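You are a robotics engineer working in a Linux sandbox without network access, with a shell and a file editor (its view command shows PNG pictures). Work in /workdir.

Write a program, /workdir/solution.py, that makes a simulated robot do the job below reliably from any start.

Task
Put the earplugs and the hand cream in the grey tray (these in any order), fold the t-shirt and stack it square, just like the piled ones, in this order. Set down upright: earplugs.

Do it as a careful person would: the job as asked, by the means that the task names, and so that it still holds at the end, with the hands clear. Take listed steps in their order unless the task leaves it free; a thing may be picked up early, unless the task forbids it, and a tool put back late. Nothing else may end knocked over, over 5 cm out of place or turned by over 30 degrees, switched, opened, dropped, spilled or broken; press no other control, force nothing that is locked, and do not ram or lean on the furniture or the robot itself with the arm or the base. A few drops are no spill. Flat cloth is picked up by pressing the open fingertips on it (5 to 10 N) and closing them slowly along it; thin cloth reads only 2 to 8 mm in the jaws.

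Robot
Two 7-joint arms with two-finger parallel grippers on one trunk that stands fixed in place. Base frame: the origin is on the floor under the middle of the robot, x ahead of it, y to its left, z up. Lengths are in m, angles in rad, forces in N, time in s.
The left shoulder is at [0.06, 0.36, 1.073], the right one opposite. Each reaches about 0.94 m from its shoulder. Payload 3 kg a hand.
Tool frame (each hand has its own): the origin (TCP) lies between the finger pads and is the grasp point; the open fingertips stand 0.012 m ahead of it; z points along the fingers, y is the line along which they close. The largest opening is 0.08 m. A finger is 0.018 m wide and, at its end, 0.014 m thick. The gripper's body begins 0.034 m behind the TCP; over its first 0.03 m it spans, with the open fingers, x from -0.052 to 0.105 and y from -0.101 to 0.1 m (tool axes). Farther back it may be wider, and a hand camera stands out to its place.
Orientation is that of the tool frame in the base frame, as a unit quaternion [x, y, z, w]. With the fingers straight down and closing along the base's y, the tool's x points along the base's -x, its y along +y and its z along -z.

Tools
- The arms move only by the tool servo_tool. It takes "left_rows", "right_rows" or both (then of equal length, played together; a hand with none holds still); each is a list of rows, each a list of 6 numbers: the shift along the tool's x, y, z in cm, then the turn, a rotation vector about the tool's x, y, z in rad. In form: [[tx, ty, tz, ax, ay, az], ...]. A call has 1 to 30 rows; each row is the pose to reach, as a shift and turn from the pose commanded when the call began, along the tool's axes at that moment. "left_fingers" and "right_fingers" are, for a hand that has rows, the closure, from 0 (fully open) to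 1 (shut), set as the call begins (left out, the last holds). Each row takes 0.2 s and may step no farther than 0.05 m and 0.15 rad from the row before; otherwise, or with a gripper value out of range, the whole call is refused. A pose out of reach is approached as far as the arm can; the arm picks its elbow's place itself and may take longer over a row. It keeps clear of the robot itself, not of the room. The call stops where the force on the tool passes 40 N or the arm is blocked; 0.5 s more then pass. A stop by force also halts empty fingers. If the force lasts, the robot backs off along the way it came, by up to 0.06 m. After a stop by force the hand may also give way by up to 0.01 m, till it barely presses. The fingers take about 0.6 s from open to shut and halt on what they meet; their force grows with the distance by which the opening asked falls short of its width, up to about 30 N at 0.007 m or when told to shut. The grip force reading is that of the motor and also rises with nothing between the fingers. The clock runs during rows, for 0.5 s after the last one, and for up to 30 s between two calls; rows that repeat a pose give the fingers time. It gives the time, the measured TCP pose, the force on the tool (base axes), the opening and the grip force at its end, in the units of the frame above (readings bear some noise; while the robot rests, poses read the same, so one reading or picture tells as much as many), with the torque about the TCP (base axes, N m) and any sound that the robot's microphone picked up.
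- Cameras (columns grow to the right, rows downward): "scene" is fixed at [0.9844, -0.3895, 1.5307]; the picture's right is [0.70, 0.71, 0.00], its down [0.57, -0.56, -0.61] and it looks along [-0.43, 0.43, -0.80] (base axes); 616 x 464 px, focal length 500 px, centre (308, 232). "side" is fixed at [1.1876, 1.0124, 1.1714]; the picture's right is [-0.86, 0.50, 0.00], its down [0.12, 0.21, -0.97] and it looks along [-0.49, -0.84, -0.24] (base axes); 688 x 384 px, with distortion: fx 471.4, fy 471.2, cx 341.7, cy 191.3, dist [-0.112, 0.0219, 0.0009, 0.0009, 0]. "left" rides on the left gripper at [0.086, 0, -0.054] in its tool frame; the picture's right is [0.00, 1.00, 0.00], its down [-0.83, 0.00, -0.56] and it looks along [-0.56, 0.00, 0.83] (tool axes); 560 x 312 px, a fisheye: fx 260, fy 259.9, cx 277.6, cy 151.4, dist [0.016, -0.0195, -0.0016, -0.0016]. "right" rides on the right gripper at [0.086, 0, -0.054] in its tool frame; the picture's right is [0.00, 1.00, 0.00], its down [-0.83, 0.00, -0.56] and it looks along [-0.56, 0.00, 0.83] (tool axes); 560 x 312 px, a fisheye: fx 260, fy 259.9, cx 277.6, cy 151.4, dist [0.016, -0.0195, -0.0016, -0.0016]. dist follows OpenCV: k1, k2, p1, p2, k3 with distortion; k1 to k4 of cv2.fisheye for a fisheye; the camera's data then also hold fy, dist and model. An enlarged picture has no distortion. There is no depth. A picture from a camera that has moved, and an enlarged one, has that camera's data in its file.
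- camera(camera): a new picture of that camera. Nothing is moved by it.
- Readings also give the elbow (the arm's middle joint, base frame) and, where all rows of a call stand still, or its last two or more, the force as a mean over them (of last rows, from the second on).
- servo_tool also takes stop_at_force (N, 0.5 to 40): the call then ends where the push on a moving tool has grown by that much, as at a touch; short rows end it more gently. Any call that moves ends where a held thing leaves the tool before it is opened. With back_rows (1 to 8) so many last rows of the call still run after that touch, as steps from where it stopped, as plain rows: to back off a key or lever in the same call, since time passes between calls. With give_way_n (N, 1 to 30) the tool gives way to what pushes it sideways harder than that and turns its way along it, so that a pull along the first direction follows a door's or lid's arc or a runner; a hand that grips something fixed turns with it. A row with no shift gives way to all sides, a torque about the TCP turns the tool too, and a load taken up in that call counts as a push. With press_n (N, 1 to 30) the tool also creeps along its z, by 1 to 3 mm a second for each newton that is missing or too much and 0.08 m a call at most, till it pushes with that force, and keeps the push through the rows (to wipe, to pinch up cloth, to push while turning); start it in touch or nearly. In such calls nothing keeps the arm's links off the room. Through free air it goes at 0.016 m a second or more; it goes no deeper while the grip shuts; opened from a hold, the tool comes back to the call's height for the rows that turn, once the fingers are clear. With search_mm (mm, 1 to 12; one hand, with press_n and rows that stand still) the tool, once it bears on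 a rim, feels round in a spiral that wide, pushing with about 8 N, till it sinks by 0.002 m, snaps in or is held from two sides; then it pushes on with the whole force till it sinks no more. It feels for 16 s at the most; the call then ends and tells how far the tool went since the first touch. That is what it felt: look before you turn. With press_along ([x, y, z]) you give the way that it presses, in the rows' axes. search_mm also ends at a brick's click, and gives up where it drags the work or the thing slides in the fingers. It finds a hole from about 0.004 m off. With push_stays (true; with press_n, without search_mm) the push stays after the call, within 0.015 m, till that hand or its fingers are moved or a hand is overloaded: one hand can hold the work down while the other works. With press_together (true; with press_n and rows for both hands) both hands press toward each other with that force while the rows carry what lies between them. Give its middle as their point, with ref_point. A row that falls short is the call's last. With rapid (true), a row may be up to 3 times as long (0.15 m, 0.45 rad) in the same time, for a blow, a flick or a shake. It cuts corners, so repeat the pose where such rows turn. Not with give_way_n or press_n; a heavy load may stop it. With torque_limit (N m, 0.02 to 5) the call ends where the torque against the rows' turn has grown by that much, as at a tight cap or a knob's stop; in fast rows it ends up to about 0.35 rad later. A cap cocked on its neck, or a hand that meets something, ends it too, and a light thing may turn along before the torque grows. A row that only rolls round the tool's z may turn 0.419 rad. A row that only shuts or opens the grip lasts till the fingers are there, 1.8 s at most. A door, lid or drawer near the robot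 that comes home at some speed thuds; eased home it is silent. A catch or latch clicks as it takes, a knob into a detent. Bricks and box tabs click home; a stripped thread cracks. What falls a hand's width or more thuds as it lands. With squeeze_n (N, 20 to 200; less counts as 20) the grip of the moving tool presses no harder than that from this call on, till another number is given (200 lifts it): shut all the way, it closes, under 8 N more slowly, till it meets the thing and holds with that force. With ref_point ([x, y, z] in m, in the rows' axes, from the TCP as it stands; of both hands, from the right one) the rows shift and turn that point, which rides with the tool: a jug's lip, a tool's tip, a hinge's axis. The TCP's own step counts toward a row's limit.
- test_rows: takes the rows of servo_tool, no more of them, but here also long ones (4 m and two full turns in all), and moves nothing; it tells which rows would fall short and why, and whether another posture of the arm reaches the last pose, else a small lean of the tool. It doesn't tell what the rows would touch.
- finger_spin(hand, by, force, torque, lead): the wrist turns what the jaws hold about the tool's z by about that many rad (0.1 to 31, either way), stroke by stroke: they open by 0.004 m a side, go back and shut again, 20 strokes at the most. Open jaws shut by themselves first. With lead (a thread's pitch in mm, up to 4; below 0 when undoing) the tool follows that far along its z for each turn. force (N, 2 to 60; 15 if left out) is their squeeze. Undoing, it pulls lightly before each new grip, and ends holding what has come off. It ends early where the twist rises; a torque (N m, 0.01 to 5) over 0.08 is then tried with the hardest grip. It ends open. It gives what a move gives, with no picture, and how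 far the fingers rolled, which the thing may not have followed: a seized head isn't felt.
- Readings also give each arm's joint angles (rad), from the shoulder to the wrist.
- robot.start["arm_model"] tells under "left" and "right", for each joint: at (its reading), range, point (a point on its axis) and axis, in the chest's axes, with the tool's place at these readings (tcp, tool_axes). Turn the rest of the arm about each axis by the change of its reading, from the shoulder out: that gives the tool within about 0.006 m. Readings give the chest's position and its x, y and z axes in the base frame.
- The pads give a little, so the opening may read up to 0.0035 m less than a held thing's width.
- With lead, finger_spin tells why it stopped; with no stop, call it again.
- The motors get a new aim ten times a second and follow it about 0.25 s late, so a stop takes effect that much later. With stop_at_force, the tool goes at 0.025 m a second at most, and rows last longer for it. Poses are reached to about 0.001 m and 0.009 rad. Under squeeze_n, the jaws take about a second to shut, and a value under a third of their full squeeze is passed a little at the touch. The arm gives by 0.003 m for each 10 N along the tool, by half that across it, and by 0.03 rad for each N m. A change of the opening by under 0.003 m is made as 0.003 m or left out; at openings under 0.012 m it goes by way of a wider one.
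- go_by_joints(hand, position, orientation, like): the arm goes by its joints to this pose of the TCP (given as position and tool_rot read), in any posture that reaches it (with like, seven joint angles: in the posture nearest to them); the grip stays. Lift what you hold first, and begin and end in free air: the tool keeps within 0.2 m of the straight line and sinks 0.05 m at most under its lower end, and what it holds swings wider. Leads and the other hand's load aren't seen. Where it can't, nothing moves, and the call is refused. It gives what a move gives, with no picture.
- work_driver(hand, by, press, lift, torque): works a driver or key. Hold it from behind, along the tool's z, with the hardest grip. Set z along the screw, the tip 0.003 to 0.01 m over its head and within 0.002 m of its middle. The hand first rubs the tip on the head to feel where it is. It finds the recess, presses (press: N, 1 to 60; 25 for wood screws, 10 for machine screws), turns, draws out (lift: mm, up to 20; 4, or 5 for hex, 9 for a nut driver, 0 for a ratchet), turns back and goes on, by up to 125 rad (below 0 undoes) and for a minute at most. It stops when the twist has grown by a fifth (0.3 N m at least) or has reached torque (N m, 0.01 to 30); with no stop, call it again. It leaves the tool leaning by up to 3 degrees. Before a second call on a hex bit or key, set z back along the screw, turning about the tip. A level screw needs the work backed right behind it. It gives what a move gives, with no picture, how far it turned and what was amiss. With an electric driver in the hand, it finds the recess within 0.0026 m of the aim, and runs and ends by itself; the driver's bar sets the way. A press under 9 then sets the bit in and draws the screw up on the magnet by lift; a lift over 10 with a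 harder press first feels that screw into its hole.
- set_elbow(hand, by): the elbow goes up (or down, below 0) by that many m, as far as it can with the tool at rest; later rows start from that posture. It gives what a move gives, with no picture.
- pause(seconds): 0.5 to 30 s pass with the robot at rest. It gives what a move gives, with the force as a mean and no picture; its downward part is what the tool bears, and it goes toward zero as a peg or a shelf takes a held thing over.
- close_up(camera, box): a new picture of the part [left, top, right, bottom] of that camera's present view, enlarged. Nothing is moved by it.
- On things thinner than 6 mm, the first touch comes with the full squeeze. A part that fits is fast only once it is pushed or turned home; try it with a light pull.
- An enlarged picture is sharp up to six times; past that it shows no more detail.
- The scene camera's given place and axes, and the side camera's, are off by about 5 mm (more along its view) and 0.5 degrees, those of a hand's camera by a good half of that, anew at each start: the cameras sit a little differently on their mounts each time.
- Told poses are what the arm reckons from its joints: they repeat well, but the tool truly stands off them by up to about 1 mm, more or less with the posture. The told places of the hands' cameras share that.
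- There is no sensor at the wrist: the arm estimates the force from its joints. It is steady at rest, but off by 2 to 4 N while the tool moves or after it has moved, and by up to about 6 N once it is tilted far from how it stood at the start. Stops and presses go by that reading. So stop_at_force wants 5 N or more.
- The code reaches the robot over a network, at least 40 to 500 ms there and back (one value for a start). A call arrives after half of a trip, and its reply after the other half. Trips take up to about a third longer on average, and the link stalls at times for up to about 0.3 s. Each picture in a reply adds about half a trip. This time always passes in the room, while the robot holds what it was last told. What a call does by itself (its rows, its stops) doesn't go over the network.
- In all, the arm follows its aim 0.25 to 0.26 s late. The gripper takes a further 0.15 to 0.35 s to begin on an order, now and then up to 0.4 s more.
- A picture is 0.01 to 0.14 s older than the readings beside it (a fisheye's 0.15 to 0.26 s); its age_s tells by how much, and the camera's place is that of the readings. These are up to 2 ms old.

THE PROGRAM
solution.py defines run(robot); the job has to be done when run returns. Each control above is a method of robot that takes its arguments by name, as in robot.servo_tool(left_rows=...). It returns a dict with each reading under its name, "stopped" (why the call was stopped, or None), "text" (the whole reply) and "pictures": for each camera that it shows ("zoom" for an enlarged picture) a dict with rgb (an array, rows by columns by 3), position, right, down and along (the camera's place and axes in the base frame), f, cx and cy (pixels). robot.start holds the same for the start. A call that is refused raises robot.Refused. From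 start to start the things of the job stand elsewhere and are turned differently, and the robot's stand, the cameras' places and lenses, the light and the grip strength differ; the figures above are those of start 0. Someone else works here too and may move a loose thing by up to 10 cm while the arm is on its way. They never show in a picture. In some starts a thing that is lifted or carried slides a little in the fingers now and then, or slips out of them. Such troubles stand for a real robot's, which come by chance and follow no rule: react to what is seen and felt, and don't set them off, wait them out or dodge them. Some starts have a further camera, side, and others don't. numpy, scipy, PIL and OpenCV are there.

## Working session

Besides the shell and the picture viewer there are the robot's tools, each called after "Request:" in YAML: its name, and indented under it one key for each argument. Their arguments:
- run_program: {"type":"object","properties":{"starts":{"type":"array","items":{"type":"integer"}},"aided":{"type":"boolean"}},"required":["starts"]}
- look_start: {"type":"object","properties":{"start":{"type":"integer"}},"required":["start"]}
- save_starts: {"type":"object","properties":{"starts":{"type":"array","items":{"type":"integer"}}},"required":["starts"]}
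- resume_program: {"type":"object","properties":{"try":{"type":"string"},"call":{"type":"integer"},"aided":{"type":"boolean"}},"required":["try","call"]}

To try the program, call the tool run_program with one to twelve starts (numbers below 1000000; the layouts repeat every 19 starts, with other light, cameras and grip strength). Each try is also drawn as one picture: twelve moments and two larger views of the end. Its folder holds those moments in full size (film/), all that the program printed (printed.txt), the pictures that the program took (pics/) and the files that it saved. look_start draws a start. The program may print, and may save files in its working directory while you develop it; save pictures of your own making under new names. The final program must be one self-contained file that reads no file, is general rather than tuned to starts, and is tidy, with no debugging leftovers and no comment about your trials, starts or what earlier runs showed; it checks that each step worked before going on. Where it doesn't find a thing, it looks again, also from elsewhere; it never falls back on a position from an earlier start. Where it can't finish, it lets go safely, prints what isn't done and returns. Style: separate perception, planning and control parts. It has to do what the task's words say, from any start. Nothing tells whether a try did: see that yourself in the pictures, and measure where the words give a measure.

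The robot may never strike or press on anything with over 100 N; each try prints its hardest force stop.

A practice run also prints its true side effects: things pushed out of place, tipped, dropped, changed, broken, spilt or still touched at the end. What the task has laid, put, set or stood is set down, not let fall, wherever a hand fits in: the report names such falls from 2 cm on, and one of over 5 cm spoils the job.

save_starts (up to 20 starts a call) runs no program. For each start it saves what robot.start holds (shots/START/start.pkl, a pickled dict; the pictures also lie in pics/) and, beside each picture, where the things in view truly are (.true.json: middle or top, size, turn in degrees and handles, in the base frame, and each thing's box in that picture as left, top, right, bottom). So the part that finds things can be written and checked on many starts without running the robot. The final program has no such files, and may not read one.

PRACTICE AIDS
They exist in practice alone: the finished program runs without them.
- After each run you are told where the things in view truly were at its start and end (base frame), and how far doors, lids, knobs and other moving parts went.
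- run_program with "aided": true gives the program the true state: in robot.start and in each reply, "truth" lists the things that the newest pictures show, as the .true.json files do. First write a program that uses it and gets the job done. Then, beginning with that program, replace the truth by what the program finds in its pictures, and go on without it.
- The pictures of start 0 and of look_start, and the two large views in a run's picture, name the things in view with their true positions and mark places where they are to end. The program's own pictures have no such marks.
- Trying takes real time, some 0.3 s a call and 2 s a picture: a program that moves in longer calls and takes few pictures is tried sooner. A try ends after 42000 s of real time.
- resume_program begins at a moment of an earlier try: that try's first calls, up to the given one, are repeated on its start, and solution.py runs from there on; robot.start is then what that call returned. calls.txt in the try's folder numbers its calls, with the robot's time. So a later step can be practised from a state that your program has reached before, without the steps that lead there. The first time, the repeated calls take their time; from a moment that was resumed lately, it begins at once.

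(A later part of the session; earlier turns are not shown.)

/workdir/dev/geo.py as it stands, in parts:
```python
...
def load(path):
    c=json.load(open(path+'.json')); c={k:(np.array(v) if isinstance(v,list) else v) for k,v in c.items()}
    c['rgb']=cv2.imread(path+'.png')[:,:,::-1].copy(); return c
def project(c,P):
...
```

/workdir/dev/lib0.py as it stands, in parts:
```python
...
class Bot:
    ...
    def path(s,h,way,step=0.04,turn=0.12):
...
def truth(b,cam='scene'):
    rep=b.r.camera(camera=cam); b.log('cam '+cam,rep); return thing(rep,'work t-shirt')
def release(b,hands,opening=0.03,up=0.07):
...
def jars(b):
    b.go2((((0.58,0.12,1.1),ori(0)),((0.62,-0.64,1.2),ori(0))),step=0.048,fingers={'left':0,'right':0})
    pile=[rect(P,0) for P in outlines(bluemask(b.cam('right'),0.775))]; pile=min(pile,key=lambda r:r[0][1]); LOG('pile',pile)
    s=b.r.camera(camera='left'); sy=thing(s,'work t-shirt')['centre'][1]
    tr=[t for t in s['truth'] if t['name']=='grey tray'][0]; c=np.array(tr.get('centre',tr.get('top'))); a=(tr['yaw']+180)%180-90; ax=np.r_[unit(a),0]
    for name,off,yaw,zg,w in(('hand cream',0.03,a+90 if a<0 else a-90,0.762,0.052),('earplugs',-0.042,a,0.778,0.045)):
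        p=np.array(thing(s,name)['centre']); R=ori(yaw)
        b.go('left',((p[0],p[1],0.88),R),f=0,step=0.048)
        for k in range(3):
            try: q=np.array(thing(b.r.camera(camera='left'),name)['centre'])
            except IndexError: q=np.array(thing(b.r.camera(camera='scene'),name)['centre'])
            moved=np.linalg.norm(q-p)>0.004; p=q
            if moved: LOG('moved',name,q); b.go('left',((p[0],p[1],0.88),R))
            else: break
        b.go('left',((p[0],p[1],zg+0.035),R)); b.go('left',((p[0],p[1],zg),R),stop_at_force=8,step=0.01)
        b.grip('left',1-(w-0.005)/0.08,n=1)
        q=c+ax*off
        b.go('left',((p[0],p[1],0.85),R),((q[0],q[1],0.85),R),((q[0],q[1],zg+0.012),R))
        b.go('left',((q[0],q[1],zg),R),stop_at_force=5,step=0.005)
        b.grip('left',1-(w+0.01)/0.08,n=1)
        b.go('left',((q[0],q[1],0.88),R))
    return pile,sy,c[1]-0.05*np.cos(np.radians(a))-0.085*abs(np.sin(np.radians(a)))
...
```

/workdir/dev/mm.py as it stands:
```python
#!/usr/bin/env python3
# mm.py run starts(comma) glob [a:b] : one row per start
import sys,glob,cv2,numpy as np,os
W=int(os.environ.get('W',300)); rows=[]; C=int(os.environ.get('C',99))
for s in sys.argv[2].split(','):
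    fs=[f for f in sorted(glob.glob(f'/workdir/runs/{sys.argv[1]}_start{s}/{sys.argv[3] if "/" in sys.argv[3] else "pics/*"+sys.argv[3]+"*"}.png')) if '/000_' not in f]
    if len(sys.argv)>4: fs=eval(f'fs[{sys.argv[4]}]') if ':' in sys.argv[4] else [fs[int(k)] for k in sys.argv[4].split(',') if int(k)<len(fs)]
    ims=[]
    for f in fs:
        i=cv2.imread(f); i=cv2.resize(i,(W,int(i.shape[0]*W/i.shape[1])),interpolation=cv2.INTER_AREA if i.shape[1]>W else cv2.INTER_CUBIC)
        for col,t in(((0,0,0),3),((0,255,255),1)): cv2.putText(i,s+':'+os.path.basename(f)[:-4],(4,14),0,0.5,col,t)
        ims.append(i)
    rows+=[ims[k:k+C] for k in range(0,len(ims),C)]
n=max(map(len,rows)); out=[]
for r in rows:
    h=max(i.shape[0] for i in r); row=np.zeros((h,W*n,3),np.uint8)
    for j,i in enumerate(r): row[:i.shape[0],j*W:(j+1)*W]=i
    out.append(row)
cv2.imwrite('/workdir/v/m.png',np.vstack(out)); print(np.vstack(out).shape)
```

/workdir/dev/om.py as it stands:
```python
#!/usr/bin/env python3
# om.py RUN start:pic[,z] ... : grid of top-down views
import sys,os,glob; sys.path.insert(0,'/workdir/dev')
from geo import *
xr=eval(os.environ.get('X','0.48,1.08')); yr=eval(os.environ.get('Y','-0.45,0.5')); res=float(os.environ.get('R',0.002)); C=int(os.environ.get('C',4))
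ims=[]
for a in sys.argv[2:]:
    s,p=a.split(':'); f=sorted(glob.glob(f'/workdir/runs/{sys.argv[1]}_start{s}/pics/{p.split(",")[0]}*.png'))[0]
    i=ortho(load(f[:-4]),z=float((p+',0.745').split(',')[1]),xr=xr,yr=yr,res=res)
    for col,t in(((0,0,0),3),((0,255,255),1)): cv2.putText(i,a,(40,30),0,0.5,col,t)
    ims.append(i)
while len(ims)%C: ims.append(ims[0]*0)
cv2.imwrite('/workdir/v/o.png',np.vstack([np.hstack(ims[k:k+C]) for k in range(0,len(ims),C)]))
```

View /workdir/v/o.png

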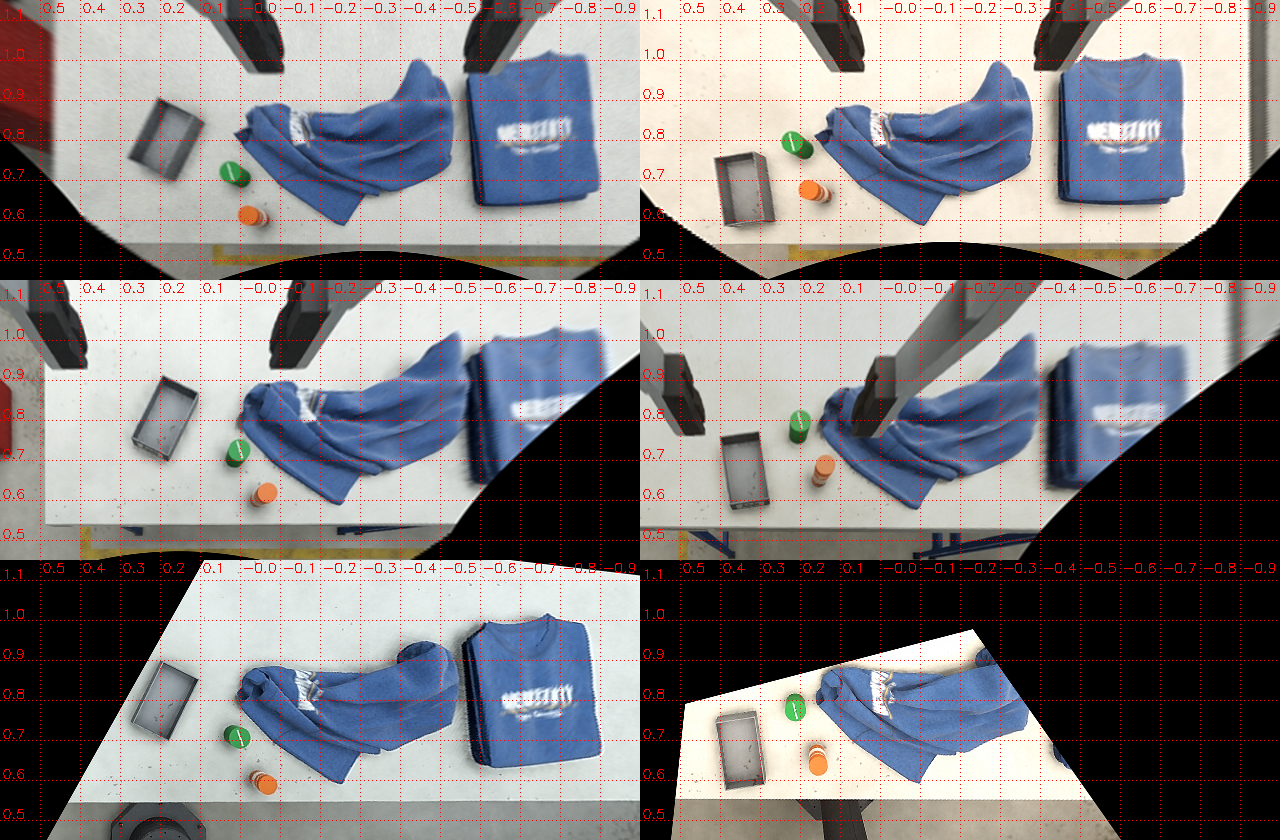

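```bash
cd /workdir; for s in 0 1 3 4 5 6; do echo $s: $(ls runs/023_start$s/pics/*.png | xargs -n1 basename | sed 's/.png//' | grep -v ^000| tr '\n' ' '); done; X=0.55,1.0 Y=-0.55,0.1 R=0.0008 C=1 python3 dev/om.py 023 6:000_right,0.745
```

```text
0: 002_right 003_left 006_left 017_left 029_left 035_left 055_right 056_left 058_right 067_right 076_right 085_right 087_right 088_left 095_scene 097_scene 103_right 104_left 110_scene 112_scene 113_left 115_right 116_left 118_scene 122_right 123_left 125_right 133_scene 134_left
1: 002_right 003_left 006_left 017_left 028_left 035_left 055_right 057_left 063_scene 065_scene 071_right 072_left 079_scene 081_scene 082_left 084_right 085_left 087_scene 091_right 092_left 095_right 103_right 111_right 119_right 126_scene 127_left
3: 002_right 003_left 005_left 017_left 028_left 035_left 056_right 057_left 059_right 068_right 077_right 079_right 080_left 088_scene 090_scene 096_right 097_left 104_scene 106_scene 107_left 109_right 110_left 112_scene 116_right 117_left
4: 002_right 003_left 006_left 017_left 029_left 036_left 056_right 057_left 059_right 068_right 077_right 086_right 088_right 089_left 095_scene 097_scene 103_right 104_left
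5: 002_right 003_left 006_left 017_left 028_left 034_left 055_right 056_left 064_scene 066_scene 072_right 073_left
6: 002_right 003_left 006_left 017_left 029_left 036_left 056_right 057_left 064_scene 067_scene 073_right 074_left 080_scene 082_scene 083_left 085_right 086_left 088_scene 092_right 093_left 096_right 104_right 112_right 120_scene 121_left 123_scene 125_scene 129_scene 130_right 131_right
```

View /workdir/v/o.png

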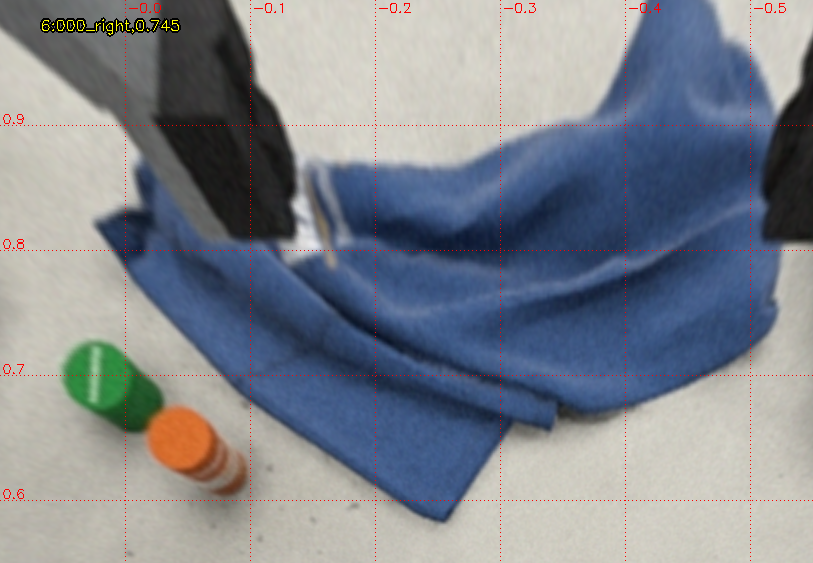

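```bash
cd /workdir; X=0.48,1.08 Y=-0.42,0.5 R=0.0022 C=3 python3 dev/om.py 023 0:055 1:055 3:056 4:056 5:055 6:056 0:103 1:071 3:096 4:103 5:072 6:073 0:122 1:091 3:116 6:092
```

```text
(no output)
```

View /workdir/v/o.png

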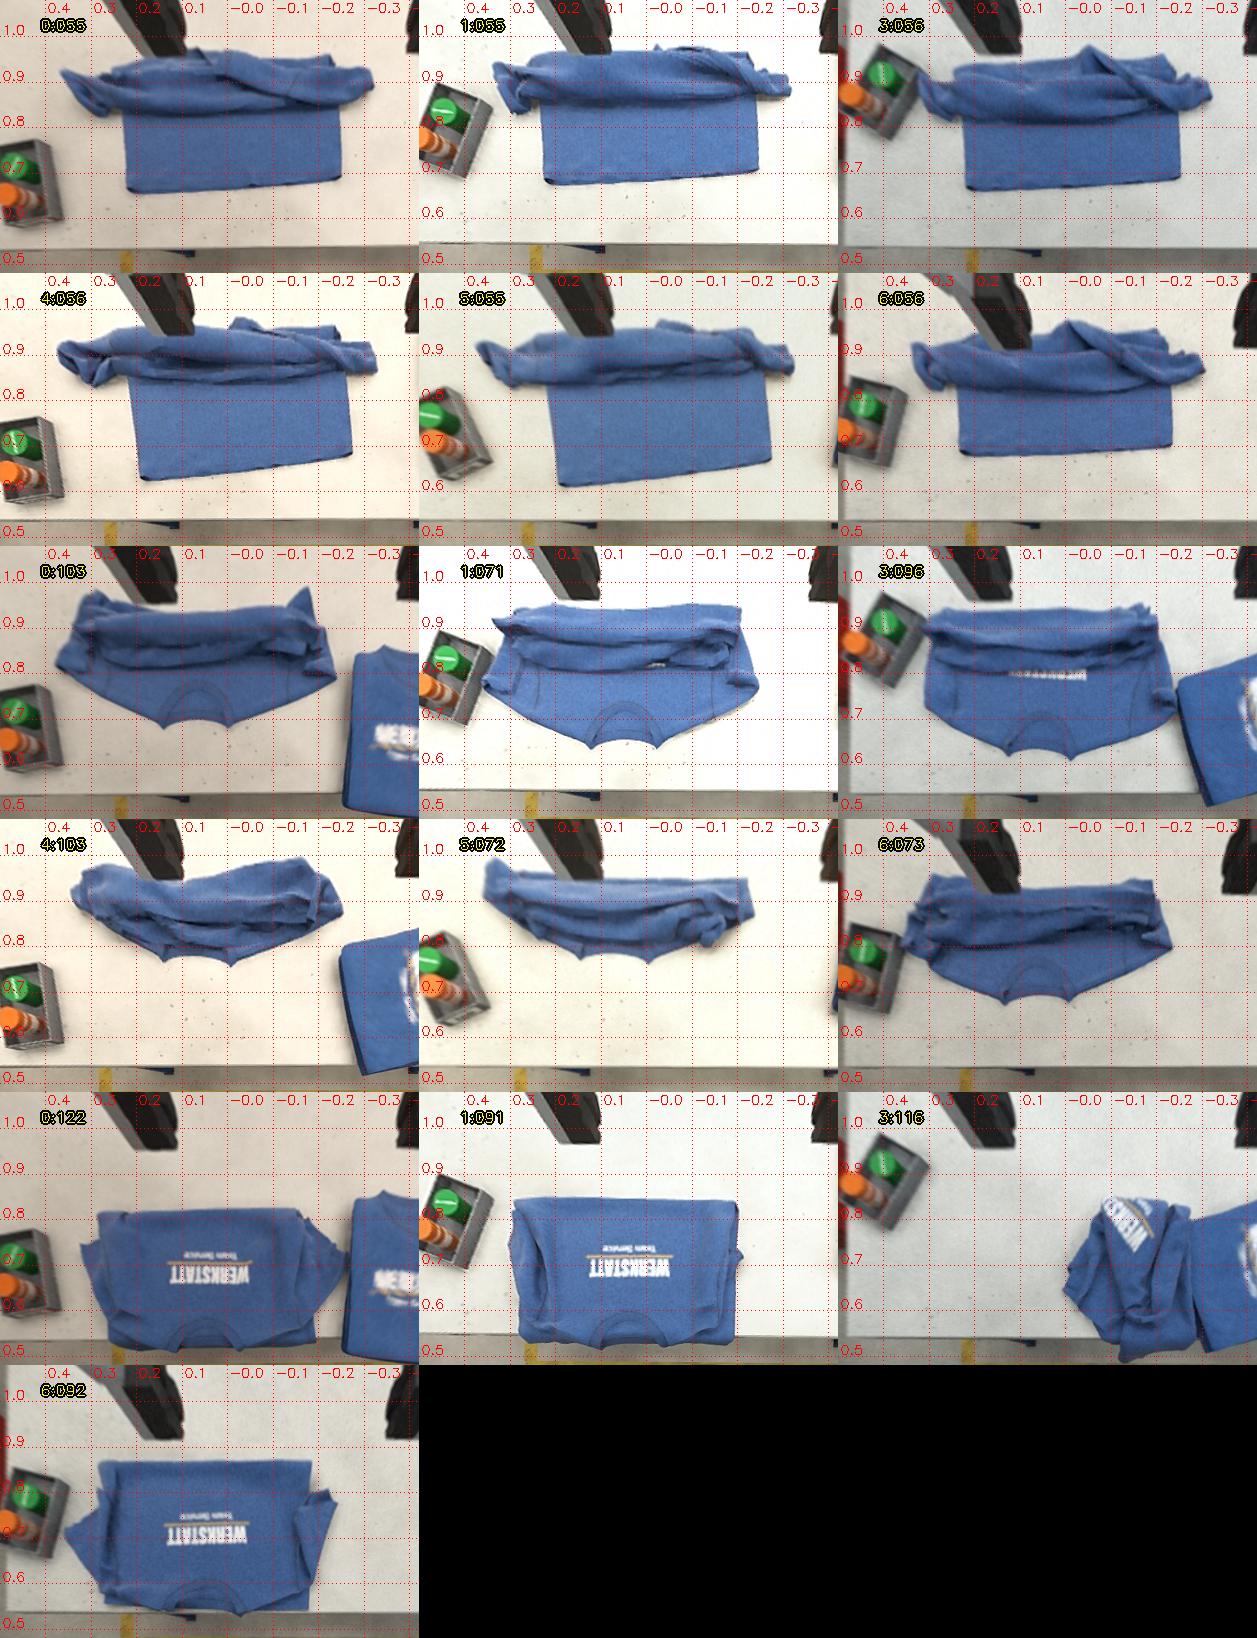

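Request:
save_starts:
  starts: [100,101,102,103,104,105,106,107,108,109,110,111,112,113,114,115,116,117,118,119]

```text
shots/100: start.pkl, pics/000_scene.true.json, pics/000_right.true.json, pics/000_left.true.json, pics/000_side.true.json
shots/101: start.pkl, pics/000_scene.true.json, pics/000_right.true.json, pics/000_left.true.json, pics/000_side.true.json
shots/102: start.pkl, pics/000_scene.true.json, pics/000_right.true.json, pics/000_left.true.json, pics/000_side.true.json
shots/103: start.pkl, pics/000_scene.true.json, pics/000_right.true.json, pics/000_left.true.json, pics/000_side.true.json
shots/104: start.pkl, pics/000_scene.true.json, pics/000_right.true.json, pics/000_left.true.json, pics/000_side.true.json
shots/105: start.pkl, pics/000_scene.true.json, pics/000_right.true.json, pics/000_left.true.json, pics/000_side.true.json
shots/106: start.pkl, pics/000_scene.true.json, pics/000_right.true.json, pics/000_left.true.json, pics/000_side.true.json
shots/107: start.pkl, pics/000_scene.true.json, pics/000_right.true.json, pics/000_left.true.json, pics/000_side.true.json
shots/108: start.pkl, pics/000_scene.true.json, pics/000_right.true.json, pics/000_left.true.json, pics/000_side.true.json
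shots/109: start.pkl, pics/000_scene.true.json, pics/000_right.true.json, pics/000_left.true.json, pics/000_side.true.json
shots/110: start.pkl, pics/000_scene.true.json, pics/000_right.true.json, pics/000_left.true.json, pics/000_side.true.json
shots/111: start.pkl, pics/000_scene.true.json, pics/000_right.true.json, pics/000_left.true.json, pics/000_side.true.json
shots/112: start.pkl, pics/000_scene.true.json, pics/000_right.true.json, pics/000_left.true.json, pics/000_side.true.json
shots/113: start.pkl, pics/000_scene.true.json, pics/000_right.true.json, pics/000_left.true.json, pics/000_side.true.json
shots/114: start.pkl, pics/000_scene.true.json, pics/000_right.true.json, pics/000_left.true.json, pics/000_side.true.json
shots/115: start.pkl, pics/000_scene.true.json, pics/000_right.true.json, pics/000_left.true.json, pics/000_side.true.json
shots/116: start.pkl, pics/000_scene.true.json, pics/000_right.true.json, pics/000_left.true.json, pics/000_side.true.json
shots/117: start.pkl, pics/000_scene.true.json, pics/000_right.true.json, pics/000_left.true.json, pics/000_side.true.json
shots/118: start.pkl, pics/000_scene.true.json, pics/000_right.true.json, pics/000_left.true.json, pics/000_side.true.json
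shots/119: start.pkl, pics/000_scene.true.json, pics/000_right.true.json, pics/000_left.true.json, pics/000_side.true.json
```

Request:
save_starts:
  starts: [120,121,122,123,124,125,126,127,128,129,130,131,132,133,134,135,136,137,138,139]

```text
shots/120: start.pkl, pics/000_scene.true.json, pics/000_right.true.json, pics/000_left.true.json, pics/000_side.true.json
shots/121: start.pkl, pics/000_scene.true.json, pics/000_right.true.json, pics/000_left.true.json, pics/000_side.true.json
shots/122: start.pkl, pics/000_scene.true.json, pics/000_right.true.json, pics/000_left.true.json, pics/000_side.true.json
shots/123: start.pkl, pics/000_scene.true.json, pics/000_right.true.json, pics/000_left.true.json, pics/000_side.true.json
shots/124: start.pkl, pics/000_scene.true.json, pics/000_right.true.json, pics/000_left.true.json, pics/000_side.true.json
shots/125: start.pkl, pics/000_scene.true.json, pics/000_right.true.json, pics/000_left.true.json, pics/000_side.true.json
shots/126: start.pkl, pics/000_scene.true.json, pics/000_right.true.json, pics/000_left.true.json, pics/000_side.true.json
shots/127: start.pkl, pics/000_scene.true.json, pics/000_right.true.json, pics/000_left.true.json, pics/000_side.true.json
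shots/128: start.pkl, pics/000_scene.true.json, pics/000_right.true.json, pics/000_left.true.json, pics/000_side.true.json
shots/129: start.pkl, pics/000_scene.true.json, pics/000_right.true.json, pics/000_left.true.json, pics/000_side.true.json
shots/130: start.pkl, pics/000_scene.true.json, pics/000_right.true.json, pics/000_left.true.json, pics/000_side.true.json
shots/131: start.pkl, pics/000_scene.true.json, pics/000_right.true.json, pics/000_left.true.json, pics/000_side.true.json
shots/132: start.pkl, pics/000_scene.true.json, pics/000_right.true.json, pics/000_left.true.json, pics/000_side.true.json
shots/133: start.pkl, pics/000_scene.true.json, pics/000_right.true.json, pics/000_left.true.json, pics/000_side.true.json
shots/134: start.pkl, pics/000_scene.true.json, pics/000_right.true.json, pics/000_left.true.json, pics/000_side.true.json
shots/135: start.pkl, pics/000_scene.true.json, pics/000_right.true.json, pics/000_left.true.json, pics/000_side.true.json
shots/136: start.pkl, pics/000_scene.true.json, pics/000_right.true.json, pics/000_left.true.json, pics/000_side.true.json
shots/137: start.pkl, pics/000_scene.true.json, pics/000_right.true.json, pics/000_left.true.json, pics/000_side.true.json
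shots/138: start.pkl, pics/000_scene.true.json, pics/000_right.true.json, pics/000_left.true.json, pics/000_side.true.json
shots/139: start.pkl, pics/000_scene.true.json, pics/000_right.true.json, pics/000_left.true.json, pics/000_side.true.json
```

```bash
cd /workdir; python3 - <<'E'
import sys,json,glob,pickle; sys.path.insert(0,'dev')
from geo import *
ims=[]
for s in range(100,140):
    i=cv2.imread(f'shots/{s}/pics/000_left.png'); i=cv2.resize(i,(280,156),interpolation=cv2.INTER_AREA); cv2.putText(i,str(s),(4,14),0,0.5,(0,255,255),1); ims.append(i)
cv2.imwrite('v/m.png',np.vstack([np.hstack(ims[k:k+5]) for k in range(0,40,5)]))
for s in list(range(100,140)):
    T={}
    for f in glob.glob(f'shots/{s}/pics/*.true.json'):
        for t in json.load(open(f))['things']: T[t['name']]=t
    st=pickle.load(open(f'shots/{s}/start.pkl','rb')); g=lambda n:np.round(T[n].get('centre',T[n].get('top')),3).tolist() if n in T else None
    if s<121 or s>136: print(s,s%19,'ear',g('earplugs'),'cream',g('hand cream'),'tray',g('grey tray'),T['grey tray']['yaw'],'shirt',g('work t-shirt'),'chest',st['chest position'][2])
print(T.keys()); print(T['grey tray'],T['earplugs'],T['work t-shirt'])
E
```

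```text
100 5 ear [0.615, 0.191, 0.763] cream [0.7, 0.216, 0.755] tray [0.741, 0.364, 0.752] -64.0 shirt [0.79, -0.141, 0.757] chest 1.073
101 6 ear [0.629, -0.076, 0.763] cream [0.687, 0.001, 0.755] tray [0.709, 0.187, 0.752] -104.0 shirt [0.79, -0.291, 0.757] chest 1.073
102 7 ear [0.607, 0.073, 0.763] cream [0.619, -0.01, 0.755] tray [0.708, 0.238, 0.752] -92.0 shirt [0.79, -0.241, 0.757] chest 1.073
103 8 ear [0.728, 0.065, 0.763] cream [0.634, 0.041, 0.755] tray [0.764, 0.245, 0.752] -97.0 shirt [0.79, -0.241, 0.757] chest 1.0729
104 9 ear [0.639, -0.041, 0.763] cream [0.771, 0.093, 0.755] tray [0.81, 0.223, 0.752] -118.0 shirt [0.79, -0.291, 0.757] chest 1.0728
105 10 ear [0.613, 0.059, 0.763] cream [0.765, 0.05, 0.755] tray [0.754, 0.183, 0.752] -96.0 shirt [0.79, -0.291, 0.757] chest 1.0729
106 11 ear [0.61, 0.093, 0.763] cream [0.782, 0.097, 0.755] tray [0.767, 0.255, 0.752] -93.0 shirt [0.79, -0.241, 0.757] chest 1.0729
107 12 ear [0.597, 0.07, 0.763] cream [0.678, 0.067, 0.755] tray [0.658, 0.227, 0.752] -78.0 shirt [0.79, -0.241, 0.757] chest 1.0729
108 13 ear [0.586, 0.101, 0.763] cream [0.797, 0.098, 0.755] tray [0.814, 0.237, 0.752] -72.0 shirt [0.79, -0.241, 0.757] chest 1.0727
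109 14 ear [0.6, 0.01, 0.763] cream [0.687, 0.074, 0.755] tray [0.784, 0.215, 0.752] -112.0 shirt [0.79, -0.291, 0.757] chest 1.0729
110 15 ear [0.6, 0.183, 0.763] cream [0.726, 0.167, 0.755] tray [0.792, 0.315, 0.752] -79.0 shirt [0.79, -0.191, 0.757] chest 1.073
111 16 ear [0.603, 0.159, 0.763] cream [0.683, 0.085, 0.755] tray [0.76, 0.27, 0.752] -86.0 shirt [0.79, -0.241, 0.757] chest 1.0732
112 17 ear [0.635, 0.217, 0.763] cream [0.735, 0.216, 0.755] tray [0.752, 0.375, 0.752] -68.0 shirt [0.79, -0.141, 0.757] chest 1.0731
113 18 ear [0.61, 0.075, 0.763] cream [0.618, -0.027, 0.755] tray [0.771, 0.18, 0.752] -99.0 shirt [0.79, -0.291, 0.757] chest 1.0729
114 0 ear [0.654, -0.022, 0.763] cream [0.748, 0.084, 0.755] tray [0.703, 0.239, 0.752] -80.0 shirt [0.79, -0.241, 0.757] chest 1.0729
115 1 ear [0.695, 0.133, 0.763] cream [0.826, 0.143, 0.755] tray [0.749, 0.291, 0.752] -111.0 shirt [0.79, -0.191, 0.757] chest 1.073
116 2 ear [0.732, 0.127, 0.763] cream [0.617, -0.009, 0.755] tray [0.722, 0.231, 0.752] -95.0 shirt [0.79, -0.241, 0.757] chest 1.0731
117 3 ear [0.603, -0.047, 0.763] cream [0.71, 0.01, 0.755] tray [0.799, 0.187, 0.752] -117.0 shirt [0.79, -0.291, 0.757] chest 1.0729
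118 4 ear [0.665, 0.151, 0.763] cream [0.786, 0.206, 0.755] tray [0.677, 0.341, 0.752] -81.0 shirt [0.79, -0.141, 0.757] chest 1.073
119 5 ear [0.615, 0.191, 0.763] cream [0.7, 0.216, 0.755] tray [0.741, 0.364, 0.752] -64.0 shirt [0.79, -0.141, 0.757] chest 1.0731
120 6 ear [0.629, -0.076, 0.763] cream [0.687, 0.001, 0.755] tray [0.709, 0.187, 0.752] -104.0 shirt [0.79, -0.291, 0.757] chest 1.0732
137 4 ear [0.665, 0.151, 0.763] cream [0.786, 0.206, 0.755] tray [0.677, 0.341, 0.752] -81.0 shirt [0.79, -0.141, 0.757] chest 1.0732
138 5 ear [0.615, 0.191, 0.763] cream [0.7, 0.216, 0.755] tray [0.741, 0.364, 0.752] -64.0 shirt [0.79, -0.141, 0.757] chest 1.0731
139 6 ear [0.629, -0.076, 0.763] cream [0.687, 0.001, 0.755] tray [0.709, 0.187, 0.752] -104.0 shirt [0.79, -0.291, 0.757] chest 1.073
dict_keys(['earplugs', 'grey tray', 'hand cream', 'work t-shirt'])
{'name': 'grey tray', 'centre': [0.709, 0.187, 0.752], 'size': [0.1, 0.17, 0.025], 'yaw': -104.0, 'tilt': 0, 'foot_top_z': [0.74, 0.765], 'box': [287, 97, 370, 193]} {'name': 'earplugs', 'centre': [0.629, -0.076, 0.763], 'size': [0.045, 0.045, 0.047], 'yaw': 23.0, 'tilt': 0, 'foot_top_z': [0.74, 0.787], 'box': [153, 96, 186, 131]} {'name': 'work t-shirt', 'centre': [0.79, -0.291, 0.757], 'corners': [[0.93, -0.49, 0.742], [0.865, -0.019, 0.749], [0.688, -0.095, 0.741], [0.742, -0.522, 0.749]], 'top_z': 0.814, 'own_corners': [[0.758, -0.438, 0.742], [0.78, -0.432, 0.741], [0.596, -0.231, 0.741], [0.687, -0.324, 0.746]], 'lies_open': 0.32, 'neck': [0.854, -0.038, 0.746], 'box': [41, 80, 232, 247]}
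```

View /workdir/v/m.png

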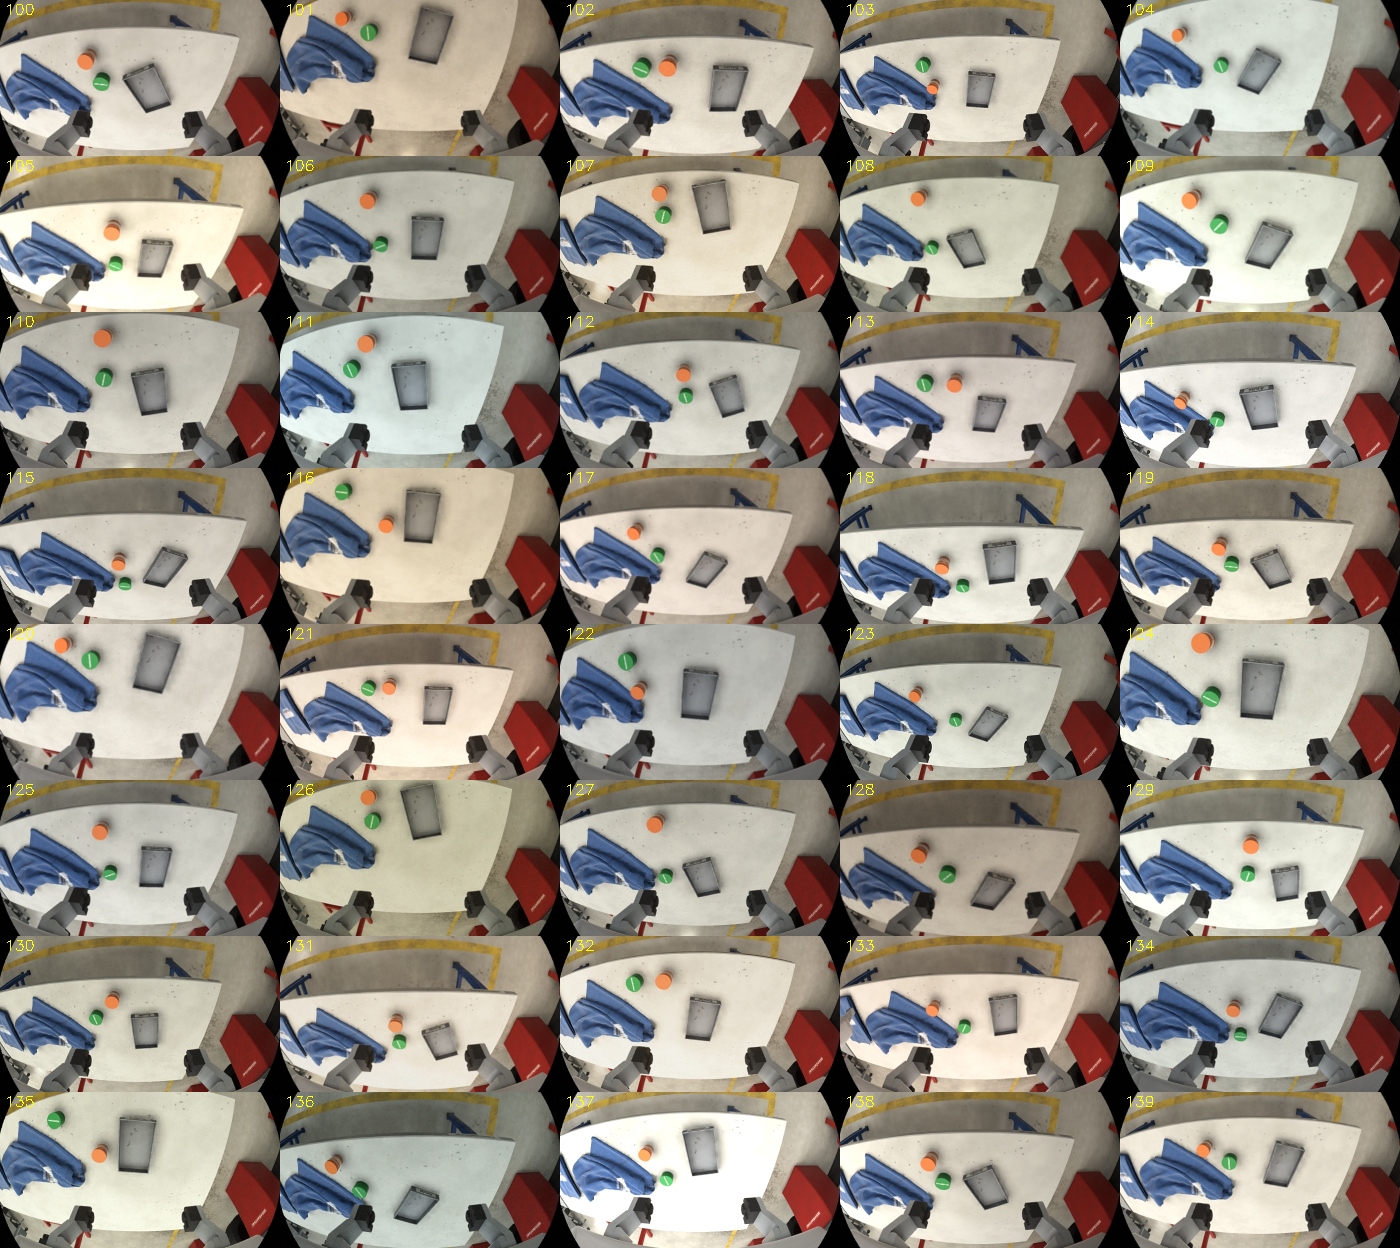

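```bash
cd /workdir; python3 - <<'E'
import sys,json,glob,pickle; sys.path.insert(0,'dev')
from geo import *
acc=[];res={k:[] for k in('ear','cream','trayfloor','shirt','table')}; ks=[]
for s in list(range(19))+list(range(100,140)):
    T={}
    for f in glob.glob(f'shots/{s}/pics/*.true.json'):
        for t in json.load(open(f))['things']: T[t['name']]=t
    for cam in('left','right'):
        c=load(f'shots/{s}/pics/000_{cam}'); ks.append([c['f'],c['cx'],c['cy'],*c['rgb'].shape[:2]])
        X,Y=np.meshgrid(np.arange(0.58,1.1,0.01),np.arange(-0.9,0.45,0.01)); uv=project(c,np.stack([X,Y,X*0+0.74],-1)).reshape(-1,2); h,w=c['rgb'].shape[:2]
        uv=uv[(uv[:,0]>1)&(uv[:,0]<w-2)&(uv[:,1]>1)&(uv[:,1]<h-2)].astype(int); v=c['rgb'][uv[:,1],uv[:,0]].astype(float); wh=np.median(v[v.sum(1)>=np.percentile(v.sum(1),60)],0)
        n=cv2.GaussianBlur((c['rgb']+3.)/(wh+3),(0,0),0.8)
        if c['rgb'].shape[:2]==(312,560): acc.append(n.mean(2))
        g=lambda P:(lambda u:n[int(u[1]),int(u[0])] if 0<u[0]<w and 0<u[1]<200 else None)(project(c,np.array(P)))
        ctr=lambda k:np.array(T[k].get('centre',T[k].get('top')))
        for k,P in(('ear',[*ctr('earplugs')[:2],0.787]),('cream',[*(ctr('hand cream')[:2]+0.012),0.77]),('trayfloor',[*ctr('grey tray')[:2],0.745]),('shirt',[0.76,ctr('work t-shirt')[1]-0.1,0.77])):
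            v=g(P)
            if v is not None and (k=='shirt')==(cam=='right'): res[k].append(v)
        res['table'].append(wh)
np.set_printoptions(precision=2,suppress=True,linewidth=150)
for k,v in res.items():
    v=np.array(v); print(k,len(v),'\n',np.percentile(np.c_[v,v[:,2]/v[:,0],v[:,1]/v[:,0],v.mean(1)],[0,10,50,90,100],axis=0))
print(np.percentile(ks,[0,50,100],axis=0))
A=np.array(acc); cv2.imwrite('v/m.png',np.vstack([np.clip(np.percentile(A,95,axis=0)*220,0,255),np.clip(np.median(A,0)*220,0,255)]).repeat(2,0).repeat(2,1).astype(np.uint8))
E
```

```text
ear 58 
 [[0.98 0.54 0.29 0.29 0.54 0.62]
 [0.99 0.58 0.34 0.33 0.56 0.64]
 [1.02 0.6  0.37 0.36 0.58 0.67]
 [1.07 0.67 0.42 0.42 0.67 0.71]
 [1.11 0.76 0.5  0.5  0.76 0.75]]
cream 46 
 [[0.3  0.67 0.38 1.03 1.19 0.45]
 [0.32 0.7  0.4  1.09 1.43 0.47]
 [0.35 0.74 0.43 1.22 2.1  0.5 ]
 [0.59 0.85 0.65 1.26 2.2  0.69]
 [0.81 0.99 0.87 1.29 2.27 0.89]]
trayfloor 47 
 [[0.62 0.62 0.65 0.98 0.97 0.63]
 [0.65 0.66 0.68 1.   0.99 0.67]
 [0.67 0.68 0.7  1.06 1.02 0.69]
 [0.72 0.72 0.75 1.07 1.02 0.73]
 [0.83 0.85 0.82 1.08 1.03 0.83]]
shirt 42 
 [[0.13 0.2  0.34 1.85 1.29 0.23]
 [0.15 0.22 0.36 2.02 1.35 0.24]
 [0.2  0.28 0.45 2.2  1.41 0.31]
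 [0.32 0.44 0.66 2.38 1.46 0.48]
 [0.36 0.48 0.7  2.62 1.55 0.5 ]]
table 118 
 [[182.   180.   162.     0.81   0.92 176.  ]
 [203.7  200.7  184.4    0.86   0.95 198.23]
 [230.   225.   212.     0.93   0.98 222.33]
 [254.   252.3  240.6    1.     1.01 248.93]
 [255.   255.   255.     1.07   1.09 255.  ]]
[[260.  277.6 151.4 312.  560. ]
 [260.  277.6 151.4 312.  560. ]
 [260.  277.6 151.4 312.  560. ]]
```

View /workdir/v/m.png

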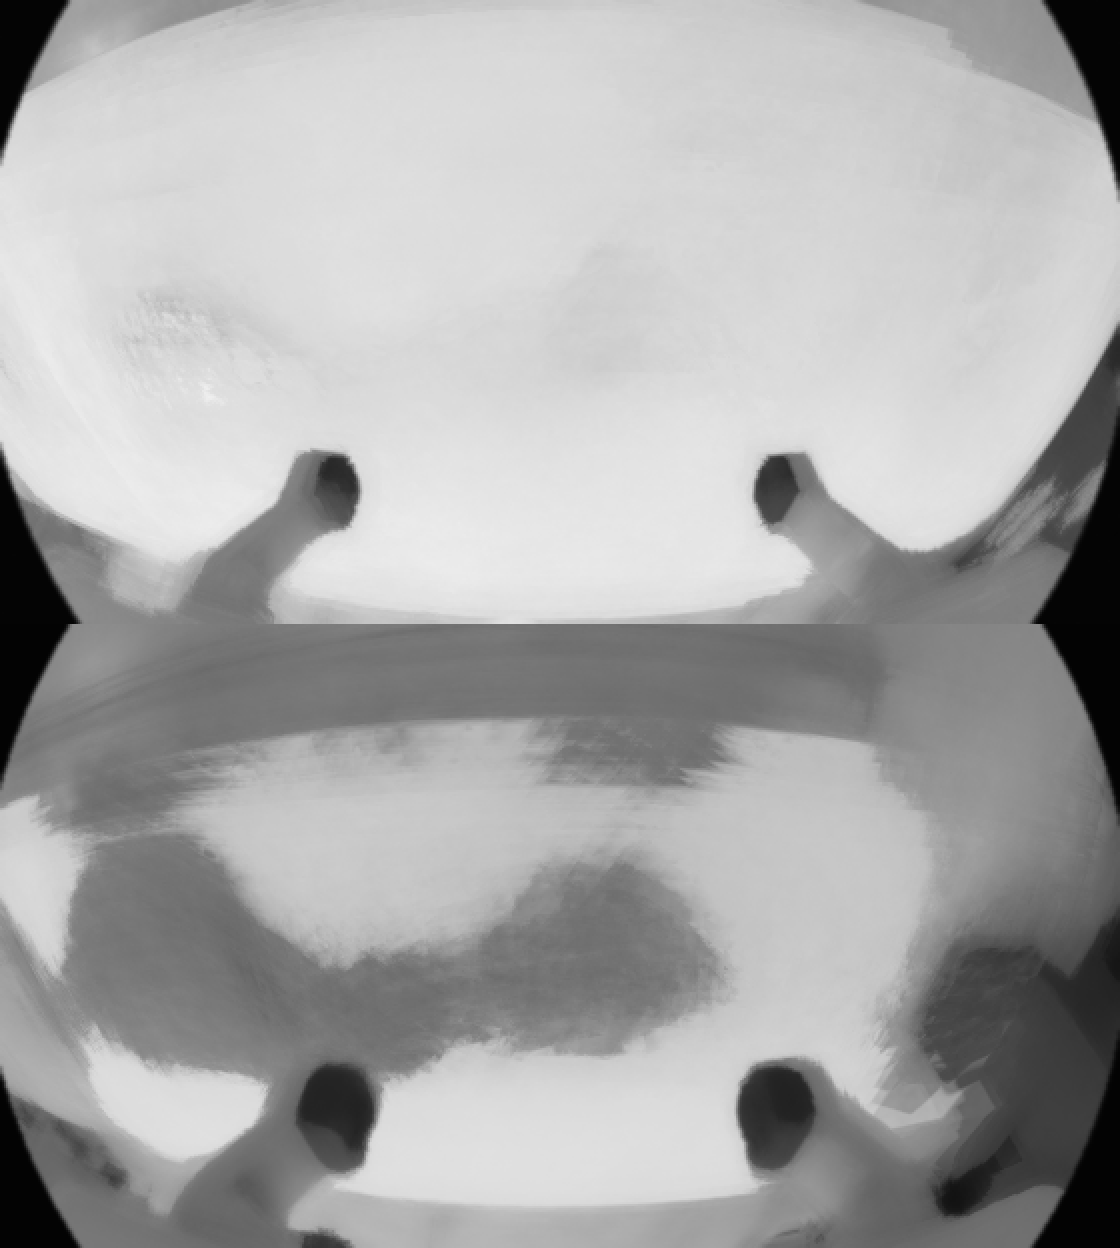

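```bash
cd /workdir; for s in 0 1 6; do echo == $s; awk '/^\[/{l=$0} /T hem/{print substr(l,1,4) $0; next} {print}' runs/023_start$s/log.txt | grep -v "^\[.*cam" | uniq | grep -B22 -A1 "fold edge" | cut -c1-135 | sed 's/ w=[0-9]*//' | grep -v "^\[.*\] *T.*open 0\.[01]" | tail -16; done
```

```text
== 0
[84]      T hem 0.530,-0.188,0.715 0.531,0.229,0.697 cuff 0.916,0.275,0.840 0.932,-0.192,0.844 neck 0.847,0.048,0.986 top 1.029 open 0.
[86] move t=172.1 | l 0.699,0.214,0.897 F1,-2,-1 o3.3 g30 | r 0.700,-0.134,0.897 F0,-1,-3 o2.7 g7
[86]      T hem 0.530,-0.188,0.715 0.531,0.229,0.697 cuff 0.783,0.308,0.742 0.767,-0.244,0.747 neck 0.662,0.048,0.855 top 0.904 open 0.
[87]      T hem 0.530,-0.188,0.715 0.531,0.229,0.697 cuff 0.783,0.308,0.742 0.767,-0.244,0.746 neck 0.662,0.048,0.854 top 0.904 open 0.
[89] move t=174.4 | l 0.558,0.214,0.765 F2,-1,-0 o3.3 g30 | r 0.558,-0.133,0.767 F-1,0,-2 o2.7 g8
[89]      T hem 0.533,-0.191,0.690 0.546,0.230,0.675 cuff 0.720,0.310,0.741 0.694,-0.255,0.741 neck 0.527,0.049,0.740 top 0.792 open 0.
[90]      T hem 0.533,-0.191,0.690 0.543,0.230,0.675 cuff 0.720,0.310,0.741 0.694,-0.255,0.741 neck 0.527,0.049,0.740 top 0.792 open 0.
[91] open t=176.5 | l 0.559,0.214,0.765 F2,-1,-0 o44.7 g0 | r 0.558,-0.134,0.766 F-1,0,-2 o44.7 g0
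[91]      T hem 0.534,-0.191,0.690 0.544,0.230,0.675 cuff 0.720,0.310,0.741 0.694,-0.255,0.741 neck 0.527,0.048,0.740 top 0.791 open 0.
[92] up t=177.7 | l 0.558,0.214,0.845 F1,1,0 o44.7 g0 | r 0.559,-0.133,0.846 F-2,-1,-4 o44.7 g0
[92]      T hem 0.534,-0.191,0.690 0.544,0.230,0.675 cuff 0.720,0.310,0.741 0.694,-0.255,0.741 neck 0.527,0.048,0.740 top 0.791 open 0.
[93] move t=180.1 | l 0.560,0.211,1.097 F1,-2,-1 o79.8 g0 | r 0.562,-0.130,1.098 F-2,0,-2 o79.8 g0
[93]      T hem 0.534,-0.191,0.690 0.544,0.230,0.675 cuff 0.720,0.310,0.741 0.694,-0.255,0.741 neck 0.527,0.048,0.740 top 0.791 open 0.
[94]      T hem 0.534,-0.191,0.690 0.544,0.230,0.675 cuff 0.720,0.310,0.741 0.694,-0.255,0.741 neck 0.527,0.048,0.740 top 0.791 open 0.
fold edge 0.8099999999999996 hem 0.5305
[96] move t=182.9 | l 0.560,0.211,1.097 F1,-2,-0 o79.8 g0 | r 0.542,-0.429,1.199 F-1,0,-1 o79.8 g0
== 1
[60]      T hem 0.525,-0.188,0.729 0.526,0.285,0.737 cuff 0.857,0.268,0.846 0.923,-0.182,0.852 neck 0.857,0.045,0.988 top 1.029 open 0.
[62] move t=127.1 | l 0.700,0.213,0.896 F3,-0,1 o3.7 g10 | r 0.700,-0.133,0.898 F3,2,-1 o2.5 g27
[62]      T hem 0.525,-0.188,0.728 0.526,0.285,0.737 cuff 0.783,0.257,0.746 0.742,-0.181,0.751 neck 0.666,0.043,0.859 top 0.898 open 0.
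[63]      T hem 0.525,-0.188,0.728 0.526,0.285,0.737 cuff 0.783,0.257,0.746 0.742,-0.181,0.751 neck 0.666,0.043,0.859 top 0.899 open 0.
[65] move t=129.2 | l 0.559,0.213,0.764 F3,2,0 o3.7 g10 | r 0.559,-0.133,0.765 F2,3,1 o2.5 g27
[65]      T hem 0.534,-0.186,0.712 0.524,0.285,0.722 cuff 0.718,0.257,0.745 0.698,-0.182,0.745 neck 0.520,0.043,0.735 top 0.788 open 0.
[66]      T hem 0.535,-0.186,0.712 0.524,0.285,0.722 cuff 0.718,0.257,0.745 0.698,-0.182,0.745 neck 0.520,0.043,0.735 top 0.788 open 0.
[67] open t=130.7 | l 0.559,0.213,0.765 F3,2,-0 o45.0 g0 | r 0.559,-0.133,0.766 F2,3,1 o45.2 g0
[67]      T hem 0.532,-0.187,0.711 0.524,0.285,0.722 cuff 0.718,0.257,0.745 0.698,-0.182,0.745 neck 0.523,0.042,0.728 top 0.787 open 0.
[68] up t=131.6 | l 0.559,0.212,0.844 F2,2,-2 o45.0 g0 | r 0.559,-0.134,0.845 F0,2,0 o45.2 g0
[68]      T hem 0.534,-0.187,0.709 0.524,0.285,0.722 cuff 0.718,0.257,0.745 0.698,-0.182,0.745 neck 0.524,0.042,0.727 top 0.787 open 0.
[69] move t=134.1 | l 0.560,0.209,1.097 F2,-1,-0 o80.0 g0 | r 0.561,-0.129,1.097 F0,1,-3 o80.0 g0
[69]      T hem 0.534,-0.187,0.709 0.524,0.285,0.722 cuff 0.718,0.257,0.745 0.698,-0.182,0.745 neck 0.524,0.042,0.727 top 0.787 open 0.
[70]      T hem 0.534,-0.187,0.709 0.524,0.285,0.722 cuff 0.718,0.257,0.745 0.698,-0.182,0.745 neck 0.524,0.042,0.727 top 0.787 open 0.
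fold edge 0.8399999999999996 hem 0.5255000000000001
[72] move t=136.7 | l 0.560,0.209,1.097 F2,-1,0 o80.0 g0 | r 0.642,-0.584,1.200 F2,1,-1 o80.0 g0
== 6
[58]      T hem 0.546,-0.181,0.742 0.559,0.242,0.741 cuff 0.881,0.307,0.880 0.936,-0.136,0.868 neck 0.854,0.046,0.970 top 1.027 open 0.
[60] move t=144.2 | l 0.699,0.243,0.897 F-0,-1,2 o3.6 g13 | r 0.700,-0.163,0.896 F-1,-0,-1 o2.0 g39
[60]      T hem 0.546,-0.181,0.742 0.559,0.242,0.741 cuff 0.706,0.308,0.753 0.822,-0.158,0.789 neck 0.665,0.044,0.844 top 0.897 open 0.
[61]      T hem 0.546,-0.181,0.742 0.559,0.242,0.741 cuff 0.706,0.308,0.753 0.822,-0.158,0.789 neck 0.666,0.044,0.843 top 0.897 open 0.
[63] move t=147.2 | l 0.587,0.243,0.766 F-1,-2,2 o3.6 g12 | r 0.587,-0.164,0.765 F-1,0,0 o2.0 g39
[63]      T hem 0.547,-0.182,0.742 0.559,0.242,0.741 cuff 0.689,0.353,0.741 0.734,-0.161,0.773 neck 0.550,0.048,0.747 top 0.782 open 0.
[64]      T hem 0.547,-0.182,0.742 0.559,0.242,0.741 cuff 0.689,0.353,0.741 0.734,-0.161,0.772 neck 0.550,0.048,0.747 top 0.782 open 0.
[65] open t=149.2 | l 0.587,0.243,0.766 F-1,-2,1 o45.2 g0 | r 0.587,-0.164,0.765 F-1,-0,0 o44.7 g0
[65]      T hem 0.546,-0.182,0.742 0.559,0.242,0.741 cuff 0.689,0.353,0.742 0.732,-0.161,0.771 neck 0.550,0.048,0.746 top 0.781 open 0.
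[66] up t=150.3 | l 0.588,0.243,0.845 F-2,-1,2 o45.2 g0 | r 0.588,-0.164,0.845 F-1,-0,-1 o44.7 g0
[66]      T hem 0.546,-0.182,0.742 0.559,0.242,0.741 cuff 0.689,0.353,0.741 0.732,-0.161,0.771 neck 0.550,0.048,0.746 top 0.781 open 0.
[67] move t=152.9 | l 0.561,0.209,1.098 F-1,-1,2 o79.9 g0 | r 0.561,-0.129,1.097 F-0,-1,-1 o79.7 g0
[67]      T hem 0.546,-0.182,0.742 0.559,0.242,0.741 cuff 0.689,0.353,0.741 0.732,-0.161,0.771 neck 0.550,0.048,0.746 top 0.781 open 0.
[68]      T hem 0.546,-0.182,0.742 0.559,0.242,0.741 cuff 0.689,0.353,0.741 0.732,-0.161,0.771 neck 0.550,0.048,0.746 top 0.781 open 0.
fold edge 0.8599999999999997 hem 0.5525
[70] move t=157.1 | l 0.561,0.209,1.098 F-0,-2,1 o79.9 g0 | r 0.641,-0.677,1.198 F-0,-0,-1 o79.7 g0
```

```bash
cd /workdir; W=560 C=2 python3 dev/mm.py 023 6 pics/0[89]*t 0:6
```

```text
(936, 1120, 3)
```

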